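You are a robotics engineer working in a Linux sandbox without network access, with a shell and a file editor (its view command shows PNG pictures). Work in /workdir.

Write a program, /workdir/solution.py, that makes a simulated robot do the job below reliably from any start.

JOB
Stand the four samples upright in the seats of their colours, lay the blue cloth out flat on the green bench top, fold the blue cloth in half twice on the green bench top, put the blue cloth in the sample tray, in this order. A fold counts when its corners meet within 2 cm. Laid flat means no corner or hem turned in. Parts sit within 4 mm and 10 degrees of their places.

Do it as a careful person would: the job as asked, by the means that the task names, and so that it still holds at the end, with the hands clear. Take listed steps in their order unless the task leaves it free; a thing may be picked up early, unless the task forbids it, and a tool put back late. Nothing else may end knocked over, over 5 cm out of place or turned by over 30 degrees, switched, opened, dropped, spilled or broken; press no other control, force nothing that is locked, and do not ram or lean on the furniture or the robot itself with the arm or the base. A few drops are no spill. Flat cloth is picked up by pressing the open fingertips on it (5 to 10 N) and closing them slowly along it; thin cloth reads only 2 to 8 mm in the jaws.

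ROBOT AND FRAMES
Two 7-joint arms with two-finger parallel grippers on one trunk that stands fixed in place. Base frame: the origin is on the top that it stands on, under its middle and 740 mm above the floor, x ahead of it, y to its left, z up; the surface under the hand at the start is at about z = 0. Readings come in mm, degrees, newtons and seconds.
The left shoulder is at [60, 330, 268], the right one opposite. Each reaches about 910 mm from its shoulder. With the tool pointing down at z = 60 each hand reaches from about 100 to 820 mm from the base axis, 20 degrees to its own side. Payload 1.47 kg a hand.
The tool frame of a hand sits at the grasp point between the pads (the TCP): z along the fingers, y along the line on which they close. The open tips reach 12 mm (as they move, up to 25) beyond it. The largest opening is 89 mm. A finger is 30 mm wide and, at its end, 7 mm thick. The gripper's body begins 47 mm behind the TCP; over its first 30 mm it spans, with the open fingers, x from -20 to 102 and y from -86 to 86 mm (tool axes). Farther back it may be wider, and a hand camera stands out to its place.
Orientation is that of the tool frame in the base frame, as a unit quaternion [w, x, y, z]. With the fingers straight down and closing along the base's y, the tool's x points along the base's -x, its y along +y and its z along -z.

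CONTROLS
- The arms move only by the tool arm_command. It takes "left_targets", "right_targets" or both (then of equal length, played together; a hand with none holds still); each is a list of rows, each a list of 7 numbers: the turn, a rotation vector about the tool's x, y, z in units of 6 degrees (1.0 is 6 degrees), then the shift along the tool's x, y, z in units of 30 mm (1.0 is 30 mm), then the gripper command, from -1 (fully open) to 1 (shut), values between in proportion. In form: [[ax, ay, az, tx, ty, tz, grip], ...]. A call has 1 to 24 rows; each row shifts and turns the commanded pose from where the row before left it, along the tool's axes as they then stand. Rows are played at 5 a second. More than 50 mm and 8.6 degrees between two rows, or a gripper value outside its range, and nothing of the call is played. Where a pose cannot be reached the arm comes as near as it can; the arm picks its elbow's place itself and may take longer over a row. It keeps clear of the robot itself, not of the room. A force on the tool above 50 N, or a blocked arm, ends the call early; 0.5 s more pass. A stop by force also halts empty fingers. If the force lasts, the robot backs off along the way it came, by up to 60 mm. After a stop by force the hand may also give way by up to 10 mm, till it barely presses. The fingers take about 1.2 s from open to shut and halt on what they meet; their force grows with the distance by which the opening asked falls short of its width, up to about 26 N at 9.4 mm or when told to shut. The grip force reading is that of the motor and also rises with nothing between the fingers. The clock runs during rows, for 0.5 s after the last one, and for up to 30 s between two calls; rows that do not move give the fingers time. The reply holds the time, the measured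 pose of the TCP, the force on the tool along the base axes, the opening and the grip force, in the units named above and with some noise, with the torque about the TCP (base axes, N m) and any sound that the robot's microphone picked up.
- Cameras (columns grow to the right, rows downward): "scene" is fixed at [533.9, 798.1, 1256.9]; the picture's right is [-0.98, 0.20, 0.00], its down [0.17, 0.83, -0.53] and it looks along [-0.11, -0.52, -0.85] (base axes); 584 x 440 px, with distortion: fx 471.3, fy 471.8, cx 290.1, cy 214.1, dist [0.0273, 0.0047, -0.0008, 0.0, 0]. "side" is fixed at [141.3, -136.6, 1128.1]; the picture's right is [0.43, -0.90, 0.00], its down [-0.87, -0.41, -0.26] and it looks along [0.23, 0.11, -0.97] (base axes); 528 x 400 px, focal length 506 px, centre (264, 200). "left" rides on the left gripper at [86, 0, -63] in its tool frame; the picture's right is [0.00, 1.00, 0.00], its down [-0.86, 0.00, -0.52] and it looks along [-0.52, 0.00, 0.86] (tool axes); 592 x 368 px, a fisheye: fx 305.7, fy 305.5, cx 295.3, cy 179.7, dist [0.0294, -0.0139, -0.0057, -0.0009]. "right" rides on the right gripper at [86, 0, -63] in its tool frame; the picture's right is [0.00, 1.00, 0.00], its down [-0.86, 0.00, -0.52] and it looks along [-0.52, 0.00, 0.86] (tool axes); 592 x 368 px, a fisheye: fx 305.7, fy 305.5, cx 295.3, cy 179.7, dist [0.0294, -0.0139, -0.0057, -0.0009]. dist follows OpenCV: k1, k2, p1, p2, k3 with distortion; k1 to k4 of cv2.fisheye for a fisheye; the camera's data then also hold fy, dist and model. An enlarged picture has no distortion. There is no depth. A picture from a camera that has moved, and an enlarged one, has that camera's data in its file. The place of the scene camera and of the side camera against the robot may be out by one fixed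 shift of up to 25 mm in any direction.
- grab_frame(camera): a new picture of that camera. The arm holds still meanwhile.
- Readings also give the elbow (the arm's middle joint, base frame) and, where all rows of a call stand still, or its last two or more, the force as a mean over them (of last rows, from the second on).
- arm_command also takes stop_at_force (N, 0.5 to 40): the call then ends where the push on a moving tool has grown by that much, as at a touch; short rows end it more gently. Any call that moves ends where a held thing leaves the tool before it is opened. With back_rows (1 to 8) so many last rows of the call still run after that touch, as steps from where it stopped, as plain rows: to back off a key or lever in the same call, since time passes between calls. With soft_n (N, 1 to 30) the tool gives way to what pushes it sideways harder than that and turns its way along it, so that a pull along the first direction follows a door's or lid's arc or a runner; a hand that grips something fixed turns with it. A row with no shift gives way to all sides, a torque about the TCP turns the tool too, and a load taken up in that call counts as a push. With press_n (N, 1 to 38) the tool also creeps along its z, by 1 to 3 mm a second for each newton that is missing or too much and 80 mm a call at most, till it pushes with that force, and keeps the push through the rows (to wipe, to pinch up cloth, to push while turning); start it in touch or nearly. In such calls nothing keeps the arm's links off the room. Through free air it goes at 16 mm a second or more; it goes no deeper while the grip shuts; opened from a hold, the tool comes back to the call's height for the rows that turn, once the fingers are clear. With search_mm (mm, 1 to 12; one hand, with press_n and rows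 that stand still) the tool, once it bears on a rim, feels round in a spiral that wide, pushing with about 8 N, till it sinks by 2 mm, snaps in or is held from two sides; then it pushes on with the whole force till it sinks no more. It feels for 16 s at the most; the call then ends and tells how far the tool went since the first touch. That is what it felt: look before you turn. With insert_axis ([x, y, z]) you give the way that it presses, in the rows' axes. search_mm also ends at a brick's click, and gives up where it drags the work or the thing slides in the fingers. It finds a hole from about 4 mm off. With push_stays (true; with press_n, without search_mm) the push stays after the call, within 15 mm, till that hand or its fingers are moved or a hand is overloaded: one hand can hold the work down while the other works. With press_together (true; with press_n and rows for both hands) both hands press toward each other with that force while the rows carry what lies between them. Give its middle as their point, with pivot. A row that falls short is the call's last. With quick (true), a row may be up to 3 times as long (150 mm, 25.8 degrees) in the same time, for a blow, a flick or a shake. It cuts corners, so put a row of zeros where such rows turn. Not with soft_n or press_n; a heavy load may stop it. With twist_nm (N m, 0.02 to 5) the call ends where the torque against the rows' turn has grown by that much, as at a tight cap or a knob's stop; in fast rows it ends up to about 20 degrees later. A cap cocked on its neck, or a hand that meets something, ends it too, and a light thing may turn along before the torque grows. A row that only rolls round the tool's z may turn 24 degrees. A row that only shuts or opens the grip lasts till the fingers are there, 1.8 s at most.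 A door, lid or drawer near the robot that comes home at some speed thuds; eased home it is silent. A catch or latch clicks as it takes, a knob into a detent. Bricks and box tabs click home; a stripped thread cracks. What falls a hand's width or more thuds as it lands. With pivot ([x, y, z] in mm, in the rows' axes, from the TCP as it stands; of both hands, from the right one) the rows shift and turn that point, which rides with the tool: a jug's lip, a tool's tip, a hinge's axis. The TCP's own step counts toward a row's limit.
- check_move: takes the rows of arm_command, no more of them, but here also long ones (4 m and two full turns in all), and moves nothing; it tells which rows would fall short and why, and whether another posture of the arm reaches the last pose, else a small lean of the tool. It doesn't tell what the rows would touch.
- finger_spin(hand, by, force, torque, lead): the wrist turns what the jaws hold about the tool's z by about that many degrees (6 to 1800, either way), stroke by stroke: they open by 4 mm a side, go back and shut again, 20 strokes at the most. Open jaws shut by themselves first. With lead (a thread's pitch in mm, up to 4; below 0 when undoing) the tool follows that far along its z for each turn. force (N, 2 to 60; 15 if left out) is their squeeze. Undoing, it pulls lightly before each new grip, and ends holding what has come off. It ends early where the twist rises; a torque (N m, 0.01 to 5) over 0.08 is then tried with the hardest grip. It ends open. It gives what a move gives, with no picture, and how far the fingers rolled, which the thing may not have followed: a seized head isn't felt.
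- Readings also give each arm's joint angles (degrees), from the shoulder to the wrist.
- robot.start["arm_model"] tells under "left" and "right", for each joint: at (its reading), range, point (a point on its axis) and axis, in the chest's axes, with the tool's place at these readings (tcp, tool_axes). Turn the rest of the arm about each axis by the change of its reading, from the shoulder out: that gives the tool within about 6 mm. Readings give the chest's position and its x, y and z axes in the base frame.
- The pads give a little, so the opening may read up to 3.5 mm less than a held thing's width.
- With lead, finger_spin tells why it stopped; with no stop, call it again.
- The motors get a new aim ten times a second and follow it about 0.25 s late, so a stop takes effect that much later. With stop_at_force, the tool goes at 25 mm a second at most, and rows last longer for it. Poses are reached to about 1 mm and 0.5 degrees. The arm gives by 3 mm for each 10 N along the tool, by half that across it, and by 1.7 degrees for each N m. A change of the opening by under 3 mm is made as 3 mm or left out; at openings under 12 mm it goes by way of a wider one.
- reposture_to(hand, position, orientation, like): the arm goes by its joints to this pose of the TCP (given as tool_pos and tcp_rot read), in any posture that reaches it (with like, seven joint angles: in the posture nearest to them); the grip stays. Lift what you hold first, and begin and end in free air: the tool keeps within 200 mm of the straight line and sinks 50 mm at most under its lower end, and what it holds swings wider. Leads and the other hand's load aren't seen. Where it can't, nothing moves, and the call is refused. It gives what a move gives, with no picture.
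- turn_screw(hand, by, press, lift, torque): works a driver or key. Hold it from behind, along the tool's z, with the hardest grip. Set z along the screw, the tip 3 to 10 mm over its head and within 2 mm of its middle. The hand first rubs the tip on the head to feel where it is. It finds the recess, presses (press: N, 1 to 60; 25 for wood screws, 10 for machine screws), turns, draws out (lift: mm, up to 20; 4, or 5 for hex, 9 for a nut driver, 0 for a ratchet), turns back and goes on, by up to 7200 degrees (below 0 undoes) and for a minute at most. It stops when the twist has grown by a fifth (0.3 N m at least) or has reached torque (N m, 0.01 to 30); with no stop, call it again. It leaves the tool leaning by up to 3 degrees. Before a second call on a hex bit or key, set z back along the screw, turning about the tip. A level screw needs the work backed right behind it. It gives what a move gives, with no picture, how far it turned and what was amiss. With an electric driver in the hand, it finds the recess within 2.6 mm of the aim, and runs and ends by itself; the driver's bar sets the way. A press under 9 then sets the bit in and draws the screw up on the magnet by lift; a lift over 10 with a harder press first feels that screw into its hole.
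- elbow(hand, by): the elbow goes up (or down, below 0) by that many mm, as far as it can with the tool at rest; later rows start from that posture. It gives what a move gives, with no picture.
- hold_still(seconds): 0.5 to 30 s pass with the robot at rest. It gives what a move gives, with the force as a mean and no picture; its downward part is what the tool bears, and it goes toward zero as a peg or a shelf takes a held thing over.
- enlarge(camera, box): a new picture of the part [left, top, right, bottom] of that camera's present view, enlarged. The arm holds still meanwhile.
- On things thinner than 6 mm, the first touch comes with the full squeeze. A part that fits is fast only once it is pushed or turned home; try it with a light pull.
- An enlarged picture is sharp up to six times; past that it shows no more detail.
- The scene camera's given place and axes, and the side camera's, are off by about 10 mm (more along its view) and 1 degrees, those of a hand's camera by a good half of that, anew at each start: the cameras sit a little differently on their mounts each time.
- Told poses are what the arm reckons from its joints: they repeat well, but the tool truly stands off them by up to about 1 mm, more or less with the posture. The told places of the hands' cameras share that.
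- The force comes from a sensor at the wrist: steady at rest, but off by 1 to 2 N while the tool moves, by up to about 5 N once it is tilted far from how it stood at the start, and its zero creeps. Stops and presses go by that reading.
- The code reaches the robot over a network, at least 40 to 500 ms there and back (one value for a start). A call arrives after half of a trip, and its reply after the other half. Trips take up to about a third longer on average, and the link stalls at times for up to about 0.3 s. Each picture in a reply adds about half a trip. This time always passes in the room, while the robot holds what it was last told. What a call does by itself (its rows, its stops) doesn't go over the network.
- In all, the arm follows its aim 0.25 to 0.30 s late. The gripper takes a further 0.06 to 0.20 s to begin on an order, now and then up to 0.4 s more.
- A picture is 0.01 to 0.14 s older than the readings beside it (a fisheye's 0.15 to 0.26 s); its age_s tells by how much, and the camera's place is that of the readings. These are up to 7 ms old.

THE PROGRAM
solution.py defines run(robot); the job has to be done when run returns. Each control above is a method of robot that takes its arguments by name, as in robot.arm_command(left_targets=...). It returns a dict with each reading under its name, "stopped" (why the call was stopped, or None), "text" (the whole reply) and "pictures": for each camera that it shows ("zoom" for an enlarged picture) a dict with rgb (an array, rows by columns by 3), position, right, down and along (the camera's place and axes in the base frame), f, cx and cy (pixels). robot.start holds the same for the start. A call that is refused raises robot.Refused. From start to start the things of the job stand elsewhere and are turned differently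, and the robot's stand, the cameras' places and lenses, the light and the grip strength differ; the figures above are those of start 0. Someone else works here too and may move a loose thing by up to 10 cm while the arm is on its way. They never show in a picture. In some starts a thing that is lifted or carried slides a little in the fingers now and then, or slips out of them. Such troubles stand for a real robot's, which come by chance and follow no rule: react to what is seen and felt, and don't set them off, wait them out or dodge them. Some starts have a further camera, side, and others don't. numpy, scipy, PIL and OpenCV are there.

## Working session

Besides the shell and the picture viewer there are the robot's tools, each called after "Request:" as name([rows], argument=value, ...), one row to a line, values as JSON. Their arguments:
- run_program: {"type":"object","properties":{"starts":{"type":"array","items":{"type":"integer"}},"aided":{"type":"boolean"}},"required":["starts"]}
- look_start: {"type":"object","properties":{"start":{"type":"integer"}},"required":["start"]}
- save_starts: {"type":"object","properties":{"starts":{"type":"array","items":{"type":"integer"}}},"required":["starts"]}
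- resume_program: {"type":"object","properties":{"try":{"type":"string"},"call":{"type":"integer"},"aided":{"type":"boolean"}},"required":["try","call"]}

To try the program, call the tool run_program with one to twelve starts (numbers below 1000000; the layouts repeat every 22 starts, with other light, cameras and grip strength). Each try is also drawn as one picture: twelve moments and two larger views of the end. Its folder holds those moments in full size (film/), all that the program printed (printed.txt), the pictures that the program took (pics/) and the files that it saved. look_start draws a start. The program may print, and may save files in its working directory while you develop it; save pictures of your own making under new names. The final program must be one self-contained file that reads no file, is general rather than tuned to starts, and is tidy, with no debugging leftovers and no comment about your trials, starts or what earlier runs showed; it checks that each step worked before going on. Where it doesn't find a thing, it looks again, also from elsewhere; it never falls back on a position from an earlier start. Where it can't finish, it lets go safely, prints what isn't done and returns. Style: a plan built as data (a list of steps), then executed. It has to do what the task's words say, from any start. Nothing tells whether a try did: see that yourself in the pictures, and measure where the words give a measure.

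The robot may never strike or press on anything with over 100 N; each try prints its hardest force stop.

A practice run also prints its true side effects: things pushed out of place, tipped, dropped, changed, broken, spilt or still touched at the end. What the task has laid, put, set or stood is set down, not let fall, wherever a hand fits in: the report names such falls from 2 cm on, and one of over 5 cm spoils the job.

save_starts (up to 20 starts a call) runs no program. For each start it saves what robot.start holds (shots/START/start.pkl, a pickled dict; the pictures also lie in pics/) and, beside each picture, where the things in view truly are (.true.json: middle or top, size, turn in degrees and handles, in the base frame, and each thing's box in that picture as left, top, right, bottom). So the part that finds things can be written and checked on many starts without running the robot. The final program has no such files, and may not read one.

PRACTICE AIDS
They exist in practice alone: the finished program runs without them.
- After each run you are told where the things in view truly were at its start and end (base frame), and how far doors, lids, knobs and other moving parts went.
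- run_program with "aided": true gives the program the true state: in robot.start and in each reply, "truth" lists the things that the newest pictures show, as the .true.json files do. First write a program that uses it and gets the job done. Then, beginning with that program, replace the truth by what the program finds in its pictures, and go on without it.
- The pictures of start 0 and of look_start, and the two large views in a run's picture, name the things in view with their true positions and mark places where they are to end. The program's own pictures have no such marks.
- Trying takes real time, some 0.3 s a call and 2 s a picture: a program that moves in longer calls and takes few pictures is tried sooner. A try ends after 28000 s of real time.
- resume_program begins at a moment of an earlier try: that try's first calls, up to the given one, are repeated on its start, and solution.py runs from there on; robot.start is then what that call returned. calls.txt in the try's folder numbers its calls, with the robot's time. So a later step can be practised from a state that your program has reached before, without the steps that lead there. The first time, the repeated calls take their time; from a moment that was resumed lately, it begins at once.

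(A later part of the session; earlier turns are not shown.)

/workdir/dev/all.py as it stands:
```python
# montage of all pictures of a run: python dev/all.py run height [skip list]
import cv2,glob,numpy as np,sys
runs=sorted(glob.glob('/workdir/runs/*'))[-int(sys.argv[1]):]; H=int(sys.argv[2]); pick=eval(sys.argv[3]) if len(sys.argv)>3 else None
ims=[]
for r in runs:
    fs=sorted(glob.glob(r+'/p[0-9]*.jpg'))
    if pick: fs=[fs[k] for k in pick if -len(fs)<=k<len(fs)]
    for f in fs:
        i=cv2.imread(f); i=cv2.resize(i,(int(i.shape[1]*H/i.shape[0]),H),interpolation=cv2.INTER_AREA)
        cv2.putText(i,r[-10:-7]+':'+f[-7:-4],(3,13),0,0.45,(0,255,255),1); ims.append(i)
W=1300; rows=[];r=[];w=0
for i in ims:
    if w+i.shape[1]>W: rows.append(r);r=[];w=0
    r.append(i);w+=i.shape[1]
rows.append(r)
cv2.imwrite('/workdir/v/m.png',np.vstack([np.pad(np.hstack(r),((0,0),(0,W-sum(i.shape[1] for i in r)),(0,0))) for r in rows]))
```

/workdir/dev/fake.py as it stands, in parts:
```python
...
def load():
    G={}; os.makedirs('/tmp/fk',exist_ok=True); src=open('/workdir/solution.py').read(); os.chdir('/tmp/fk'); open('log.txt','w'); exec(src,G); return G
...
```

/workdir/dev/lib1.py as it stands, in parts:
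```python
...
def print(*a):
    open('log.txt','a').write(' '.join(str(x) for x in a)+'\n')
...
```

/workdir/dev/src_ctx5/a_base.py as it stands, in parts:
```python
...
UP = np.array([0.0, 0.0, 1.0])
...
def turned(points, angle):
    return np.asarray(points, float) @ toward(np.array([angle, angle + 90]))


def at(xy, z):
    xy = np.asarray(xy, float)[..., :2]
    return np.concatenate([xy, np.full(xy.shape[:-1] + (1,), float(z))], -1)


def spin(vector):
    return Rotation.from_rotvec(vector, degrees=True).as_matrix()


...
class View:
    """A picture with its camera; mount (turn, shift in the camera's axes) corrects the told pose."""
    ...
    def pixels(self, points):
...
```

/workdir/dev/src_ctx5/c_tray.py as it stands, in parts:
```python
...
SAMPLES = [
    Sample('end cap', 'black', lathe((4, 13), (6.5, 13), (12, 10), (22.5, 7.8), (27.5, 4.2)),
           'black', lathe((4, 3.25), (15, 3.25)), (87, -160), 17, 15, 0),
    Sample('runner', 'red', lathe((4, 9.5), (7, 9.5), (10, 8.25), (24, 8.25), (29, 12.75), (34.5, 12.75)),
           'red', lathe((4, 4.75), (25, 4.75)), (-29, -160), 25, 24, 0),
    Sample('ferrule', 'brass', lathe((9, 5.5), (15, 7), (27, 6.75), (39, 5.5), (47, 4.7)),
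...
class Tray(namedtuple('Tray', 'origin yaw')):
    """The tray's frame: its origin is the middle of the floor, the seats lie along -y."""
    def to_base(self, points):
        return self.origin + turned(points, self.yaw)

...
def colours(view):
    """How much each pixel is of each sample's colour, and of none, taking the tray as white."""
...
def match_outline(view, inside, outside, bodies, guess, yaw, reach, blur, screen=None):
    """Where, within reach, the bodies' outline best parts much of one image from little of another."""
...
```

```bash
cd /workdir && cat $(ls -d runs/* | tail -1)/log.txt; python dev/all.py 1 400 "[4,6,8,10]"
```

```text
#3 edge ([509,-382],[0.01,1.00]) 1.00
#8 look 1.04 (((212,153,1),(204,-160,1),(595,-175,1),(604,138,1)),1.00,7.0)
#8 quad [314,394,316,390] [0.47,5.2,1.35,6.1] [0,0,0,0] 2.3 5.1 (0@4,1@2,2@0,3@4)
#8 fold -88.4 ((62,-34,-50),(147,103,97))
#14 pinched t265 ([229,-8,26],[0,1,6],2.0) ([582,-21,26],[0,0,7],5.9)
#24 look 0.49 (((356,-12,1),(352,-16,1),(346,-405,-3),(363,-406,-5)),0.50,15.0)
#24 FOLD [-1.89,3.1,2.4,0.68] 1.48 [1.26,0.65,1.54,5.4] ([4.0,4.0,0.00],[17.0,-1.00,-2.0])
#24 across [413,-380] [417,-13.8] 23.3
#27 face grip t304 ([413,-404,16],[0,1,7],2.3)
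#27    face grip [[356,-12,1],[352,-17,1],[346,-406,11],[358,-406,11]]
#29 turned t312 ([417,-30,39],[0,0,-3],2.0)
#29    turned [[357,-13,1],[352,-19,1],[350,-23,34],[362,-25,36]]
#37 look 0.26 (((357,-12,1),(353,-13,1),(351,-9,1),(360,-12,4)),0.25,15.0)
#37 FOLD [-1.58,4.4,-1.74,0.84] 1.16 [2.6,0.94,3.2,0.55] [4,7,4,4,8,10]
#37 carry ([430,-60.9],[0.01,-1.00],-180,0) 68.9 (198,198,224,318,335)
#42 pinched t338 ([431,-58,27],[-1,2,6],7.6)
#43 hangs t341 ([430,-193,211],[0,0,0],7.2)
#43    hangs [[362,-169,178],[354,-177,187],[352,-174,192],[361,-179,195]]
#46 carried t353 ([122,519,211],[0,0,0],7.2)
#46    carried [[50,517,177],[45,508,186],[42,510,191],[53,508,194]]
#54 look 0.23 (((-5,667,5),(-7,662,8),(-9,667,14),(6,667,36)),0.23,41.0)
#54 TRAY [155,164,180,159] 5.0 [96.2,98.2] [6,10,33,8,31,27]
#54 END real 295
```

View /workdir/v/m.png

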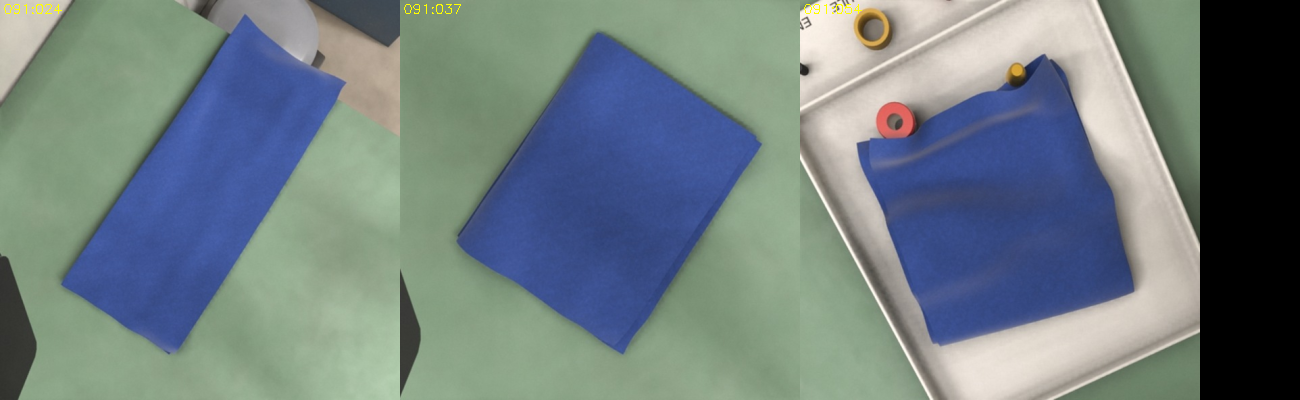

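```bash
cd /workdir && for r in $(grep -l "FAILED\|SEARCHED\|LOST" runs/*/log.txt); do echo $r; grep -B5 -A3 "FAILED\|LOST" $r | cut -c1-220 | head -24; done; echo; grep -h "^#[0-9]* seat " runs/*/log.txt | awk '{print $3,$4,$5,$6}' | sort | awk '{printf "%s | ", $0} END {print ""}' | cut -c1-3500
```

```text
runs/037_start46/log.txt
#60 seat ferrule [-0.26,0.43] 0.89
#62 lowered t148 ([256,528,68],[-1,0,1],10.9)
#62    off [0.24,0.23,19.3]
#63 SEARCHED t165 ([256,528,68],[1,2,6],10.9)
#63    off [0.64,-0.27,18.9] None
#63 FAILED t165 ([256,528,68],[1,2,6],10.9)
#63 CRASH Traceback (most recent call last):
  File "solution.py", line 719, in run
    try: _run(_Proxy(robot))
runs/037_start47/log.txt
runs/037_start53/log.txt
runs/037_start55/log.txt
runs/037_start60/log.txt
#72 seat ferrule [-3.9,-0.87] 0.83
#72 grip handle (180,0) 16.7
#75 hover handle [-4.8,-0.79] 0.71
#79 gripped t154 ([92,682,54],[0,0,0],26.4)
#83 seat handle [0.84,-4.6] 0.39
#83 FAILED t162 ([318,610,129],[0,-1,0],26.4)
#83 CRASH Traceback (most recent call last):
  File "solution.py", line 719, in run
    try: _run(_Proxy(robot))

([276,253],0.94) [275,251]   | ([384,214],0.82) [385,214]   | end cap [-0.02,-0.06] 0.82 | end cap [-0.09,-0.31] 0.76 | end cap [-0.20,1.06] 0.82 | end cap [-0.34,-0.23] 0.87 | end cap [-0.34,-0.52] 0.87 | end cap [-0.35,-0.13] 0.71 | end cap [-0.39,0.85] 0.83 | end cap [-0.47,0.79] 0.87 | end cap [-0.52,0.10] 0.84 | end cap [-0.56,0.63] 0.74 | end cap [-0.73,-0.32] 0.82 | end cap [-0.80,-0.47] 0.82 | end cap [-0.89,-0.01] 0.87 | end cap [-1.55,0.50] 0.73 | end cap [-2.1,0.74] 0.66 | end cap [0.13,1.16] 0.74 | end cap [0.17,0.85] 0.91 | end cap [0.32,1.27] 0.87 | end cap [0.35,-0.01] 0.88 | end cap [0.51,0.53] 0.86 | end cap [0.61,0.73] 0.76 | end cap [0.67,0.25] 0.83 | end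 cap [0.81,-0.31] 0.66 | end cap [1.08,-1.09] 0.86 | ferrule [-0.03,0.72] 0.88  | ferrule [-0.12,0.21] 0.92  | ferrule [-0.14,-0.04] 0.81  | ferrule [-0.15,-0.21] 0.81  | ferrule [-0.15,0.83] 0.85  | ferrule [-0.26,0.43] 0.89  | ferrule [-0.30,-0.09] 0.91  | ferrule [-0.41,-0.09] 0.84  | ferrule [-0.59,0.63] 0.89  | ferrule [-0.60,-0.02] 0.71  | ferrule [-0.60,0.24] 0.91  | ferrule [-3.9,-0.87] 0.83  | ferrule [0.05,0.23] 0.91  | ferrule [0.05,0.42] 0.84  | ferrule [0.08,0.21] 0.92  | ferrule [0.20,0.42] 0.80  | ferrule [0.25,0.32] 0.80  | ferrule [0.26,-0.18] 0.89  | ferrule [0.32,0.39] 0.93  | ferrule [0.35,-0.79] 0.92  | ferrule [0.35,0.55] 0.90  | ferrule [2.3,4.8] 0.90  | ferrule [3.0,0.26] 0.79  | handle [-0.01,0.53] 0.75  | handle [-0.06,0.55] 0.63  | handle [-0.32,-0.01] 0.64  | handle [-0.55,-0.24] 0.69  | handle [-0.96,0.44] 0.72  | handle [-1.04,-0.02] 0.69  | handle [-1.12,-0.33] 0.69  | handle [-1.13,-0.25] 0.71  | handle [-1.67,-0.17] 0.76  | handle [0.16,0.13] 0.73  | handle [0.25,-0.19] 0.70  | handle [0.59,-0.12] 0.71  | handle [0.64,-3.9] 0.76  | handle [0.72,-0.05] 0.65  | handle [0.84,-4.6] 0.39  | handle [1.50,-0.10] 0.60  | handle [4.1,0.14] 0.66  | handle [4.4,0.05] 0.65  | handle [4.5,0.15] 0.68  | handle [4.6,0.33] 0.68  | handle [4.8,0.37] 0.67  | runner [-0.02,-0.04] 0.94  | runner [-0.03,0.70] 0.95  | runner [-0.08,0.17] 0.74  | runner [-0.13,0.46] 0.72  | runner [-0.24,0.56] 0.94  | runner [-0.29,-0.31] 0.92  | runner [-0.30,0.10] 0.94  | runner [-0.37,0.28] 0.78  | runner [-0.39,0.32] 0.82  | runner [-0.46,0.28] 0.82  | runner [-0.53,-0.49] 0.95  | runner [-0.72,-0.43] 0.84  | runner [-0.81,0.40] 0.95  | runner [-0.91,-0.31] 0.78  | runner [-0.98,1.18] 0.83  | runner [0.10,0.15] 0.94  | runner [0.22,0.76] 0.93  | runner [0.27,-0.21] 0.93  |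 runner [0.34,0.22] 0.78  | runner [0.44,1.04] 0.92  | runner [0.48,0.73] 0.95  | runner [0.53,0.54] 0.95  | runner [0.57,0.09] 0.94  | runner [1.42,-0.21] 0.76  | 
```

```bash
cd /workdir && grep -l "gripped" runs/*/log.txt | tr '\n' ' '; r=$(grep -l "gripped" runs/*/log.txt | tail -1); cut -c1-250 $r; cat dev/t5.py | head -30; ls dev/t*.py; cat dev/sum.sh
```

```text
runs/034_start0/log.txt runs/036_start20/log.txt runs/036_start7/log.txt runs/037_start40/log.txt runs/037_start46/log.txt runs/037_start47/log.txt runs/037_start48/log.txt runs/037_start50/log.txt runs/037_start53/log.txt runs/037_start54/log.txt runs/037_start55/log.txt runs/037_start60/log.txt runs/037_start61/log.txt #6 outline [344,456] 105 0.75
#9 ends (0.00,0.74)
#16 sample end cap [389,507] 0.68
#16 sample runner [321,400] 0.95
#16 sample ferrule [293,488] 0.88
#16 sample handle [416,419] 0.91
#16 survey 24 [0.04,0.38,-0.09,-0.89,0.93,9.1] ([373,458],284) {end cap:[386,503] runner:[321,398] ferrule:[293,484] handle:[414,417]} {end cap:285 runner:285 ferrule:285 handle:16.1}
#16 grip end cap (270,-10) 5.7
#19 hover end cap [-0.41,-0.02] 0.74
#22 gripped t52 ([388,504,40],[0,0,0],18.0)
#26 seat end cap [-0.73,-0.32] 0.82
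#28 lowered t62 ([240,334,41],[-1,1,0],18.0)
#28    off [0.02,-0.08,1.23]
#32 seat end cap [-1.55,0.50] 0.73
#32 grip runner (270,-5) 3.2
#35 hover runner [-0.24,0.38] 0.96
#40 gripped t81 ([321,398,48],[0,1,0],26.0)
#44 seat runner [-0.30,0.10] 0.94
#46 lowered t91 ([211,446,49],[0,1,0],26.0)
#46    off [0.19,-0.05,0.37]
#50 seat runner [-0.13,0.46] 0.72
#50 grip ferrule (280,-10) 5.4
#53 hover ferrule [0.27,0.78] 0.96
#56 gripped t107 ([295,484,49],[0,1,0],14.8)
#60 seat ferrule [-0.12,0.21] 0.92
#65 lowered t119 ([226,390,50],[-1,1,1],14.8)
#65    off [0.15,-0.32,1.26]
#69 seat ferrule [0.25,0.32] 0.80
#69 grip handle (270,0) 4.3
#72 hover handle [-1.02,0.81] 0.96
#75 gripped t138 ([414,416,55],[-1,1,2],26.4)
#79 seat handle [0.59,-0.12] 0.71
#83 lowered t151 ([195,501,56],[0,0,0],26.4)
#83    off [-0.38,-0.43,1.21]
#87 seat handle [4.1,0.14] 0.66
#90 FINAL black end cap [1.36,0.78] 5.0 0 0.00
#90 FINAL red runner [0.71,-0.02] 5.0 0 0.00
#90 FINAL brass ferrule [1.40,-0.22] 5.0 0 0.00
#90 FINAL green handle [0.98,-0.05] 5.0 0 -1.00
#90 END real 266
exec(open('dev/t3.py').read().rsplit("if __name__",1)[0])
C=pickle.load(open('v/cal.pkl','rb'))
V=[]
for r in runs:
    tr,S=truth(r); mount,tray,places=C[r]; tray=Tray(*tray)
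    for t in ('l','r','o'):
        v=View(load(r,t),mount); V.append((v,colours(v),tray,{k:tray.to_base(tr.to_tray(p)) for k,p in S.items()}))
r='runs/029_start0'; tags=['a0','b0']+['b%d'%k for k in range(1,5)]+['c%d'%k for k in range(4)]+['d%d'%k for k in range(4)]
mount,tray,places,sg=cal(r,tags); print(mount.round(1),len(sg)); tr,S=truth(r)
for t in tags[2:]:
    v=View(load(r,t),mount); V+= [(v,colours(v),tray,S)]*2
def blk(h,rd,z): return block(h,rd,z)
M={
('end cap',0):(lambda p:lathe((4,p[0]),(p[1],p[0]),(12,p[2]),(p[3],p[4]),(27,p[5])),[13,7,8,22,7.8,5]),
('end cap',1):(lambda p:lathe((4,p[0]),(p[1],p[0])),[3,15.6]),
('runner',0):(lambda p:lathe((4,p[0]),(p[1],p[0]),(p[1]+3,p[2]),(p[3],p[2]),(p[4],p[5]),(36,p[5])),[9.5,8,8.5,25,31,13]),
('runner',1):(lambda p:lathe((4,p[0]),(p[1],p[0])),[4.5,26]),
('ferrule',0):(lambda p:lathe((4,p[0]),(15,p[1]),(27,p[2]),(39,p[3]),(50,p[4])),[8,8,7,5.5,3.7]),
('ferrule',1):(lambda p:lathe((4,p[0]),(p[1],p[0])),[12,18.6]),
('handle',0):(lambda p:block(p[0],p[1],4)+block(p[2],p[1],18,34)+block(p[3],p[1],p[4])+lathe((p[4],p[5]),(56,p[5])),[12.5,8,14,12.5,49,10]),
('handle',1):(lambda p:block(p[0],0.5,4,p[1]),[18,20]),
}
for (n,seat),(f,p) in M.items():
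    s=[s for s in SAMPLES if s.name==n][0]; p=np.array(p,float); U=[]
    for v,sh,tray,S in V:
        g=tray.to_base(s.place) if seat else S[n]
        uv=v.pixels(np.array([at(g,4),at(g,f(p)[-1][0,2])])); m=18*v.focal[0]/norm(v.eye-at(g,20))
        if (uv>m).all() and (uv<592-m).all():
            q,c=locate(v,sh,s.seat_colour if seat else s.colour,[f(p)],g,tray.yaw,6)
            if c>0.3: U.append((v,sh['dark'],tray.yaw,q))
dev/t1.py
dev/t2.py
dev/t3.py
dev/t4.py
dev/t5.py
dev/t6.py
dev/t7.py
dev/tip.py
dev/tv.py
for r in runs/$1_*; do echo "$r: $(grep -E 'FINAL' $r/log.txt | awk '{printf "%s/%s/%s/%s ", $(NF-3),$(NF-2),$(NF-1),$NF}') $(grep -E ' grip ' $r/log.txt | awk '{printf "%s=%s ", $(NF-1),$NF}')"; grep -E 'SEARCH|FAILED|LOST|STOPPED|short|Failure|Error' $r/log.txt | cut -c1-260; done
```

```bash
cd /workdir && sed -n '/grip ferrule/,$p' runs/037_start46/log.txt | cut -c1-200 | head -14; echo; sed -n '/survey/,$p' runs/037_start60/log.txt | cut -c1-200 | head -40; sh dev/sum.sh 037; cat dev/t7.py | head -40; cat dev/r2.py | head -30
```

```text
#50 grip ferrule (260,0) 4.0
#53 hover ferrule [-0.38,1.13] 0.97
#56 gripped t137 ([142,553,48],[0,0,0],15.2)
#60 seat ferrule [-0.26,0.43] 0.89
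#62 lowered t148 ([256,528,68],[-1,0,1],10.9)
#62    off [0.24,0.23,19.3]
#63 SEARCHED t165 ([256,528,68],[1,2,6],10.9)
#63    off [0.64,-0.27,18.9] None
#63 FAILED t165 ([256,528,68],[1,2,6],10.9)
#63 CRASH Traceback (most recent call last):
  File "solution.py", line 719, in run
    try: _run(_Proxy(robot))
         ~~~~^^^^^^^^^^^^^^^
  File "solution.py", line 671, in trial

#16 survey 23 [-0.16,-0.10,0.12,1.96,5.1,-4.3] ([135,644],107) {end cap:[123,598] runner:[184,706] ferrule:[215,621] handle:[92.0,682]} {end cap:108 runner:108 ferrule:108 handle:16.7}
#16 grip end cap (90,0) 3.6
#20 hover end cap [0.27,-0.29] 0.73
#24 gripped t57 ([124,598,40],[0,0,0],18.0)
#28 seat end cap [0.61,0.73] 0.76
#30 lowered t68 ([264,774,41],[0,0,0],18.0)
#30    off [0.68,0.56,1.64]
#34 seat end cap [0.81,-0.31] 0.66
#34 grip runner (90,0) 3.0
#37 hover runner [0.52,-0.66] 0.87
#40 gripped t86 ([185,706,48],[0,0,0],26.1)
#44 seat runner [0.27,-0.21] 0.93
#47 lowered t98 ([298,663,49],[0,0,0],26.1)
#47    off [0.17,-0.02,0.62]
#51 seat runner [1.42,-0.21] 0.76
#51 grip ferrule (100,0) 2.2
#54 hover ferrule [0.01,-0.97] 0.95
#58 gripped t117 ([216,622,48],[0,0,0],15.3)
#62 seat ferrule [3.0,0.26] 0.79
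#67 lowered t130 ([283,720,63],[0,0,0],15.3)
#67    off [-0.33,-0.16,14.3]
#68   STOPPED stopped in row 4 (left hand): it sank and bears again, or is held from two sides; the commanded pose is now the measured one
#68 SEARCHED t136 ([279,719,49],[0,-1,1],15.3)
#68    off [-4.3,-0.96,0.16] stopped in row 4 (left hand): it sank and bears again, or is held from two sides; the commanded pose is now the measured one
#72 seat ferrule [-3.9,-0.87] 0.83
#72 grip handle (180,0) 16.7
#75 hover handle [-4.8,-0.79] 0.71
#79 gripped t154 ([92,682,54],[0,0,0],26.4)
#83 seat handle [0.84,-4.6] 0.39
#83 FAILED t162 ([318,610,129],[0,-1,0],26.4)
#83 CRASH Traceback (most recent call last):
  File "solution.py", line 719, in run
    try: _run(_Proxy(robot))
         ~~~~^^^^^^^^^^^^^^^
  File "solution.py", line 671, in trial
    for s in SAMPLES: work.stand(s)
                      ~~~~~~~~~~^^^
  File "solution.py", line 663, in stand
    raise Failure('held')
<run_path>.Failure: held
runs/037_start40: [-0.04,-0.16]/5.0/0/1.00 [-0.15,-0.32]/5.0/0/2.0 [0.40,-0.17]/5.0/0/1.00 [0.30,-0.34]/5.0/0/-2.0  (270,0)=2.2 (260,-10)=6.4 (260,-5)=3.7 (270,-15)=8.6 
runs/037_start46:  (270,0)=4.2 (270,0)=4.8 (260,0)=4.0 
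#29 SEARCHED t85 ([301,564,40],[-1,1,8],17.6)
#63 SEARCHED t165 ([256,528,68],[1,2,6],10.9)
#63 FAILED t165 ([256,528,68],[1,2,6],10.9)
    raise Failure('held')
<run_path>.Failure: held
runs/037_start47: [0.26,-0.52]/5.0/0/0.00 [-1.06,-0.31]/5.0/0/0.00 [-0.87,-0.25]/5.0/0/1.00 [-1.25,-0.37]/5.0/0/0.00  (90,0)=1.33 (90,0)=1.10 (80,0)=0.65 (0,0)=18.2 
#33 SEARCHED t81 ([-40,721,40],[2,2,8],18.0)
runs/037_start48: [-0.88,-0.32]/5.0/0/0.00 [-1.16,-0.21]/5.0/0/0.00 [-1.02,-0.27]/5.0/0/0.00 [-1.22,0.84]/5.0/0/-1.00  (270,0)=4.6 (270,0)=4.9 (280,0)=4.3 (270,0)=4.1 
runs/037_start50: [0.51,0.20]/5.0/0/1.00 [0.90,-0.34]/5.0/0/1.00 [2.1,0.13]/5.0/0/2.0 [1.10,-0.61]/5.0/0/1.00  (270,-20)=11.7 (270,0)=3.1 (280,-10)=7.2 (270,0)=4.5 
runs/037_start53: [-0.59,-0.08]/5.0/0/1.00 [0.00,-0.14]/5.0/0/-1.00 [-0.29,-0.11]/5.0/0/0.00 [-0.02,1.81]/5.0/0/-2.0  (80,-20)=37.1 (270,0)=5.3 (280,0)=4.9 (270,0)=4.5 
#31   STOPPED stopped in row 4 (left hand): the arm was blocked (arm near the robot's body); the commanded pose is now the measured one
#31 SEARCHED t66 ([69,491,40],[0,0,0],17.6)
runs/037_start54: [0.12,-0.39]/5.0/0/1.00 [-0.09,0.71]/5.0/0/2.0 [1.05,0.59]/5.0/0/1.00 [0.77,0.70]/5.0/0/-1.00  (270,-15)=9.0 (270,0)=2.7 (280,-10)=6.9 (270,0)=4.5 
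runs/037_start55: [0.12,-0.39]/5.0/0/2.0 [-0.16,-0.28]/5.0/0/2.0 [-0.02,-0.34]/5.0/0/1.00 [-0.37,-1.23]/5.0/0/-1.00  (90,0)=3.4 (90,0)=3.0 (80,0)=2.5 (270,-15)=13.3 
#63   STOPPED stopped in row 4 (left hand): it sank and bears again, or is held from two sides; the commanded pose is now the measured one
#63 SEARCHED t116 ([228,592,50],[0,0,0],15.1)
runs/037_start60:  (90,0)=3.6 (90,0)=3.0 (100,0)=2.2 (180,0)=16.7 
#68   STOPPED stopped in row 4 (left hand): it sank and bears again, or is held from two sides; the commanded pose is now the measured one
#68 SEARCHED t136 ([279,719,49],[0,-1,1],15.3)
#83 FAILED t162 ([318,610,129],[0,-1,0],26.4)
    raise Failure('held')
<run_path>.Failure: held
runs/037_start61: [1.36,0.78]/5.0/0/0.00 [0.71,-0.02]/5.0/0/0.00 [1.40,-0.22]/5.0/0/0.00 [0.98,-0.05]/5.0/0/-1.00  (270,-10)=5.7 (270,-5)=3.2 (280,-10)=5.4 (270,0)=4.3 
import sys,glob,pickle,re
for f in ('a_base','b_arms','c_tray'): exec(open(f'src/{f}.py').read())
N={'end cap':'black end cap','runner':'red runner','ferrule':'brass ferrule','handle':'green handle'}
def loc(view,share,colour,bodies,guess,yaw,screen,wc,wd,reaches,blur=1):
    own = share[colour] + share['black'] * (colour == 'green')
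    place, score = match_outline(view, own, share['any'], bodies, guess, yaw, 12, 3, screen)
    im=wc*share[colour]+wd*share['dark']
    for reach in reaches: place,_=match_outline(view,im,im,bodies,place,yaw,reach,blur,screen)
    return place,score
D=[]
for r in sorted(glob.glob('runs/03[67]_*')):
    L=open(r+'/log.txt').read(); mount=np.array(eval(re.search(r'survey \d+ (\[.*?\])',L).group(1))); seen=set()
    for n,kind,name in re.findall(r'#(\d+) (hover|seat) ([a-z ]+) \[',L):
        d=pickle.load(open(r+'/p%03d.pkl'%int(n),'rb')); v=View(d['pic'],mount); T=d['truth']; s=[s for s in SAMPLES if s.name==name][0]
        if 'sample tray' not in T: continue
        t=T['sample tray']; tray=Tray(np.array(t['centre'][:2])+turned([0,30],t['yaw']),t['yaw'])
        if kind=='hover': D.append((r,n,name,v,s.colour,[s.body],np.array(T[N[name]]['centre'][:2]),tray.yaw,None))
        elif name not in seen: seen.add(name); D.append((r,n,name+'S',v,s.seat_colour,[s.seat],tray.to_base(s.place),tray.yaw,tray.rim(2)))
        else: D.append((r,n,name+'I',v,s.colour,[s.body,s.seat],tray.to_base(s.place),tray.yaw,tray.rim(2)))
SH=[colours(d[3]) for d in D]
for wc,wd,re_ in ((0,1,(4,2)),(1,0,(4,2)),(1,1,(4,2)),(1,1,(2.5,1.5)),(1,0,())):
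    E={}
    for (r,n,k,v,c,b,g,y,sc),sh in zip(D,SH):
        p,s=loc(v,sh,c,b,g,y,sc,wc,wd,re_); E.setdefault(k,[]).append([*turned(p-g,-heading(g-v.eye[:2])),s])
    print(wc,wd,re_); print('  ',' | '.join('%s %.1f±%.1f max %.1f/%.1f s%.2f'%(k,np.mean(e,0)[0],np.std(e,0)[0],*np.abs(e).max(0)[:2],np.min(e,0)[2]) for k,e in sorted(E.items())))

def trial(robot):
    arms = Arms(robot); s=SAMPLES[2]
    R=arms.rotation('left'); place=at([290,340],49)
    def st(t): LOG(t,arms.place('left')-place,yaw_and_lean(arms.rotation('left')),arms.readings['left_joint angles'],arms.readings['stopped'],arms.readings['left_wrist_force'])
    arms.go('left',Way(place+45*UP,R)); st('a')
    arms.go('left',Way(place,R),stop_at_force=6); st('b')
    for k in range(3): arms.go('left',Way(place,R),Way(),step=25); st('c')
    arms.readings=robot.hold_still(seconds=1); st('still')
    arms.go('left',Way(place+60*UP,R)); st('up')
    for r in (215,200,185):
        place=at(SHOULDER['left']+r*toward(30),70); R=pointing(210)
        arms.go('left',Way(place+30*UP,R),Way(place,R),step=20); st('r%d'%r)
        for k in range(2): arms.go('left',Way(place,R),Way(),step=25); st('c')
```

```bash
cd /workdir && python dev/t7.py 2>&1 | cut -c1-700; cat > dev/t8.py <<'EOF'
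import sys,glob,pickle,re
for f in ('a_base','b_arms','c_tray'): exec(open(f'src/{f}.py').read())
N={'end cap':'black end cap','runner':'red runner','ferrule':'brass ferrule','handle':'green handle'}
R={}
for r in sorted(glob.glob('runs/03[67]_*')):
    L=open(r+'/log.txt').read(); mount=np.array(eval(re.search(r'survey \d+ (\[.*?\])',L).group(1)))
    fs=sorted(glob.glob(r+'/p0*.pkl'))
    ds=[pickle.load(open(f,'rb')) for f in fs]
    zs=[d for d in ds if d['pic']['rgb'].shape[0]!=368]
    for tag,d in [('top0',zs[0]),('side0',zs[1]),('side0',zs[2])]+([('top1',zs[-1])] if 'FINAL' in L else []):
        v=View(d['pic'],mount); T=d['truth']; sh=colours(v)
        t=T['sample tray']; tray=Tray(np.array(t['centre'][:2])+turned([0,30],t['yaw']),t['yaw'])
        for s in SAMPLES:
            g=tray.to_base(s.place)
            a=match_outline(v,sh[s.colour]+sh['black']*(s.colour=='green'),sh['any'],[s.body,s.seat],g,tray.yaw,5,3)[1]
            top=s.body[-1][:,:]*[.7,.7,1]@spin(tray.yaw*UP).T+at(g,0); uv=v.pixels(top).astype(np.float32)
            b=cv2.remap(sh['any'].astype(np.float32),uv[None,:,0],uv[None,:,1],cv2.INTER_LINEAR).mean()
            R.setdefault((s.name,tag),[]).append((a,b))
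for k in sorted(R): print(k,np.min(R[k],0).round(2),np.max(R[k],0).round(2))
EOF
python dev/t8.py
```

```text
0 1 (4, 2)
   end cap -0.4±0.8 max 1.9/1.7 s0.69 | end capI 0.2±0.7 max 1.1/2.2 s0.66 | end capS -0.3±0.5 max 1.0/1.6 s0.75 | ferrule 0.1±0.8 max 1.2/1.1 s0.92 | ferruleI -0.3±0.7 max 1.3/1.5 s0.72 | ferruleS -0.7±1.1 max 4.1/1.7 s0.79 | handle 0.0±0.6 max 1.3/1.4 s0.70 | handleI -1.5±2.5 max 5.6/1.4 s0.60 | handleS -0.2±1.1 max 2.1/1.4 s0.37 | runner -0.5±0.7 max 1.7/1.1 s0.82 | runnerI -0.2±1.0 max 2.7/1.4 s0.72 | runnerS -0.3±0.8 max 1.5/2.3 s0.93
1 0 (4, 2)
   end cap -0.6±0.8 max 2.1/1.7 s0.69 | end capI -0.2±0.6 max 1.3/2.2 s0.66 | end capS -0.4±0.5 max 1.2/1.5 s0.75 | ferrule -1.0±1.7 max 4.8/1.2 s0.92 | ferruleI 0.3±0.8 max 2.2/1.5 s0.72 | ferruleS -0.3±0.5 max 0.9/1.7 s0.79 | handle 0.5±0.5 max 1.6/1.3 s0.70 | handleI -3.6±2.6 max 6.2/1.4 s0.60 | handleS -0.4±0.8 max 1.5/1.4 s0.37 | runner -0.4±0.7 max 1.6/1.1 s0.82 | runnerI 0.2±0.7 max 1.8/1.5 s0.72 | runnerS -0.2±0.8 max 1.7/2.4 s0.93
1 1 (4, 2)
   end cap -0.5±0.8 max 2.1/1.7 s0.69 | end capI 0.1±0.6 max 1.2/2.2 s0.66 | end capS -0.4±0.5 max 1.1/1.6 s0.75 | ferrule -0.7±1.5 max 5.0/1.2 s0.92 | ferruleI 0.1±0.7 max 1.4/1.5 s0.72 | ferruleS -0.3±0.5 max 1.0/1.7 s0.79 | handle 0.3±0.6 max 1.5/1.3 s0.70 | handleI -3.6±2.3 max 6.0/1.4 s0.60 | handleS -0.4±0.8 max 1.7/1.5 s0.37 | runner -0.4±0.7 max 1.7/1.1 s0.82 | runnerI 0.1±0.7 max 1.7/1.4 s0.72 | runnerS -0.2±0.8 max 1.6/2.3 s0.93
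1 1 (2.5, 1.5)
   end cap -0.5±0.8 max 2.1/1.7 s0.69 | end capI -0.3±0.9 max 2.2/2.2 s0.66 | end capS -0.4±0.5 max 1.1/1.6 s0.75 | ferrule -0.6±1.3 max 4.5/1.2 s0.92 | ferruleI 0.1±0.7 max 1.4/1.5 s0.72 | ferruleS -0.3±0.5 max 1.0/1.7 s0.79 | handle 0.3±0.6 max 1.5/1.3 s0.70 | handleI -3.6±2.3 max 6.0/1.3 s0.60 | handleS -0.4±0.8 max 1.7/1.5 s0.37 | runner -0.4±0.7 max 1.7/1.1 s0.82 | runnerI 0.1±0.7 max 1.7/1.4 s0.72 | runnerS -0.2±0.8 max 1.6/2.3 s0.93
1 0 ()
   end cap -0.9±1.0 max 3.0/1.7 s0.69 | end capI -1.7±1.8 max 5.6/1.9 s0.66 | end capS -0.7±0.5 max 1.4/1.5 s0.75 | ferrule -1.2±1.1 max 4.1/1.3 s0.92 | ferruleI -0.7±0.7 max 2.5/1.5 s0.72 | ferruleS -0.6±0.5 max 1.4/1.9 s0.79 | handle -0.2±0.7 max 1.4/1.3 s0.70 | handleI -4.4±2.1 max 7.6/1.2 s0.60 | handleS -0.7±0.8 max 2.2/1.6 s0.37 | runner -0.6±0.8 max 1.9/1.3 s0.82 | runnerI -0.2±0.6 max 1.1/1.5 s0.72 | runnerS -0.3±0.7 max 1.5/2.5 s0.93
('end cap', 'side0') [0.05 0.  ] [0.09 0.25]
('end cap', 'top0') [0.03 0.  ] [0.06 0.23]
('end cap', 'top1') [0.1  0.02] [0.9 1. ]
('ferrule', 'side0') [0.73 0.58] [0.83 0.86]
('ferrule', 'top0') [0.72 0.62] [0.82 0.84]
('ferrule', 'top1') [0.76 0.96] [0.91 1.  ]
('handle', 'side0') [0.6 0.4] [0.74 0.74]
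('handle', 'top0') [0.77 0.38] [0.84 0.63]
('handle', 'top1') [0.21 0.  ] [0.86 1.  ]
('runner', 'side0') [0.15 0.13] [0.18 0.18]
('runner', 'top0') [0.14 0.13] [0.18 0.17]
('runner', 'top1') [0.59 0.88] [0.98 1.  ]
```

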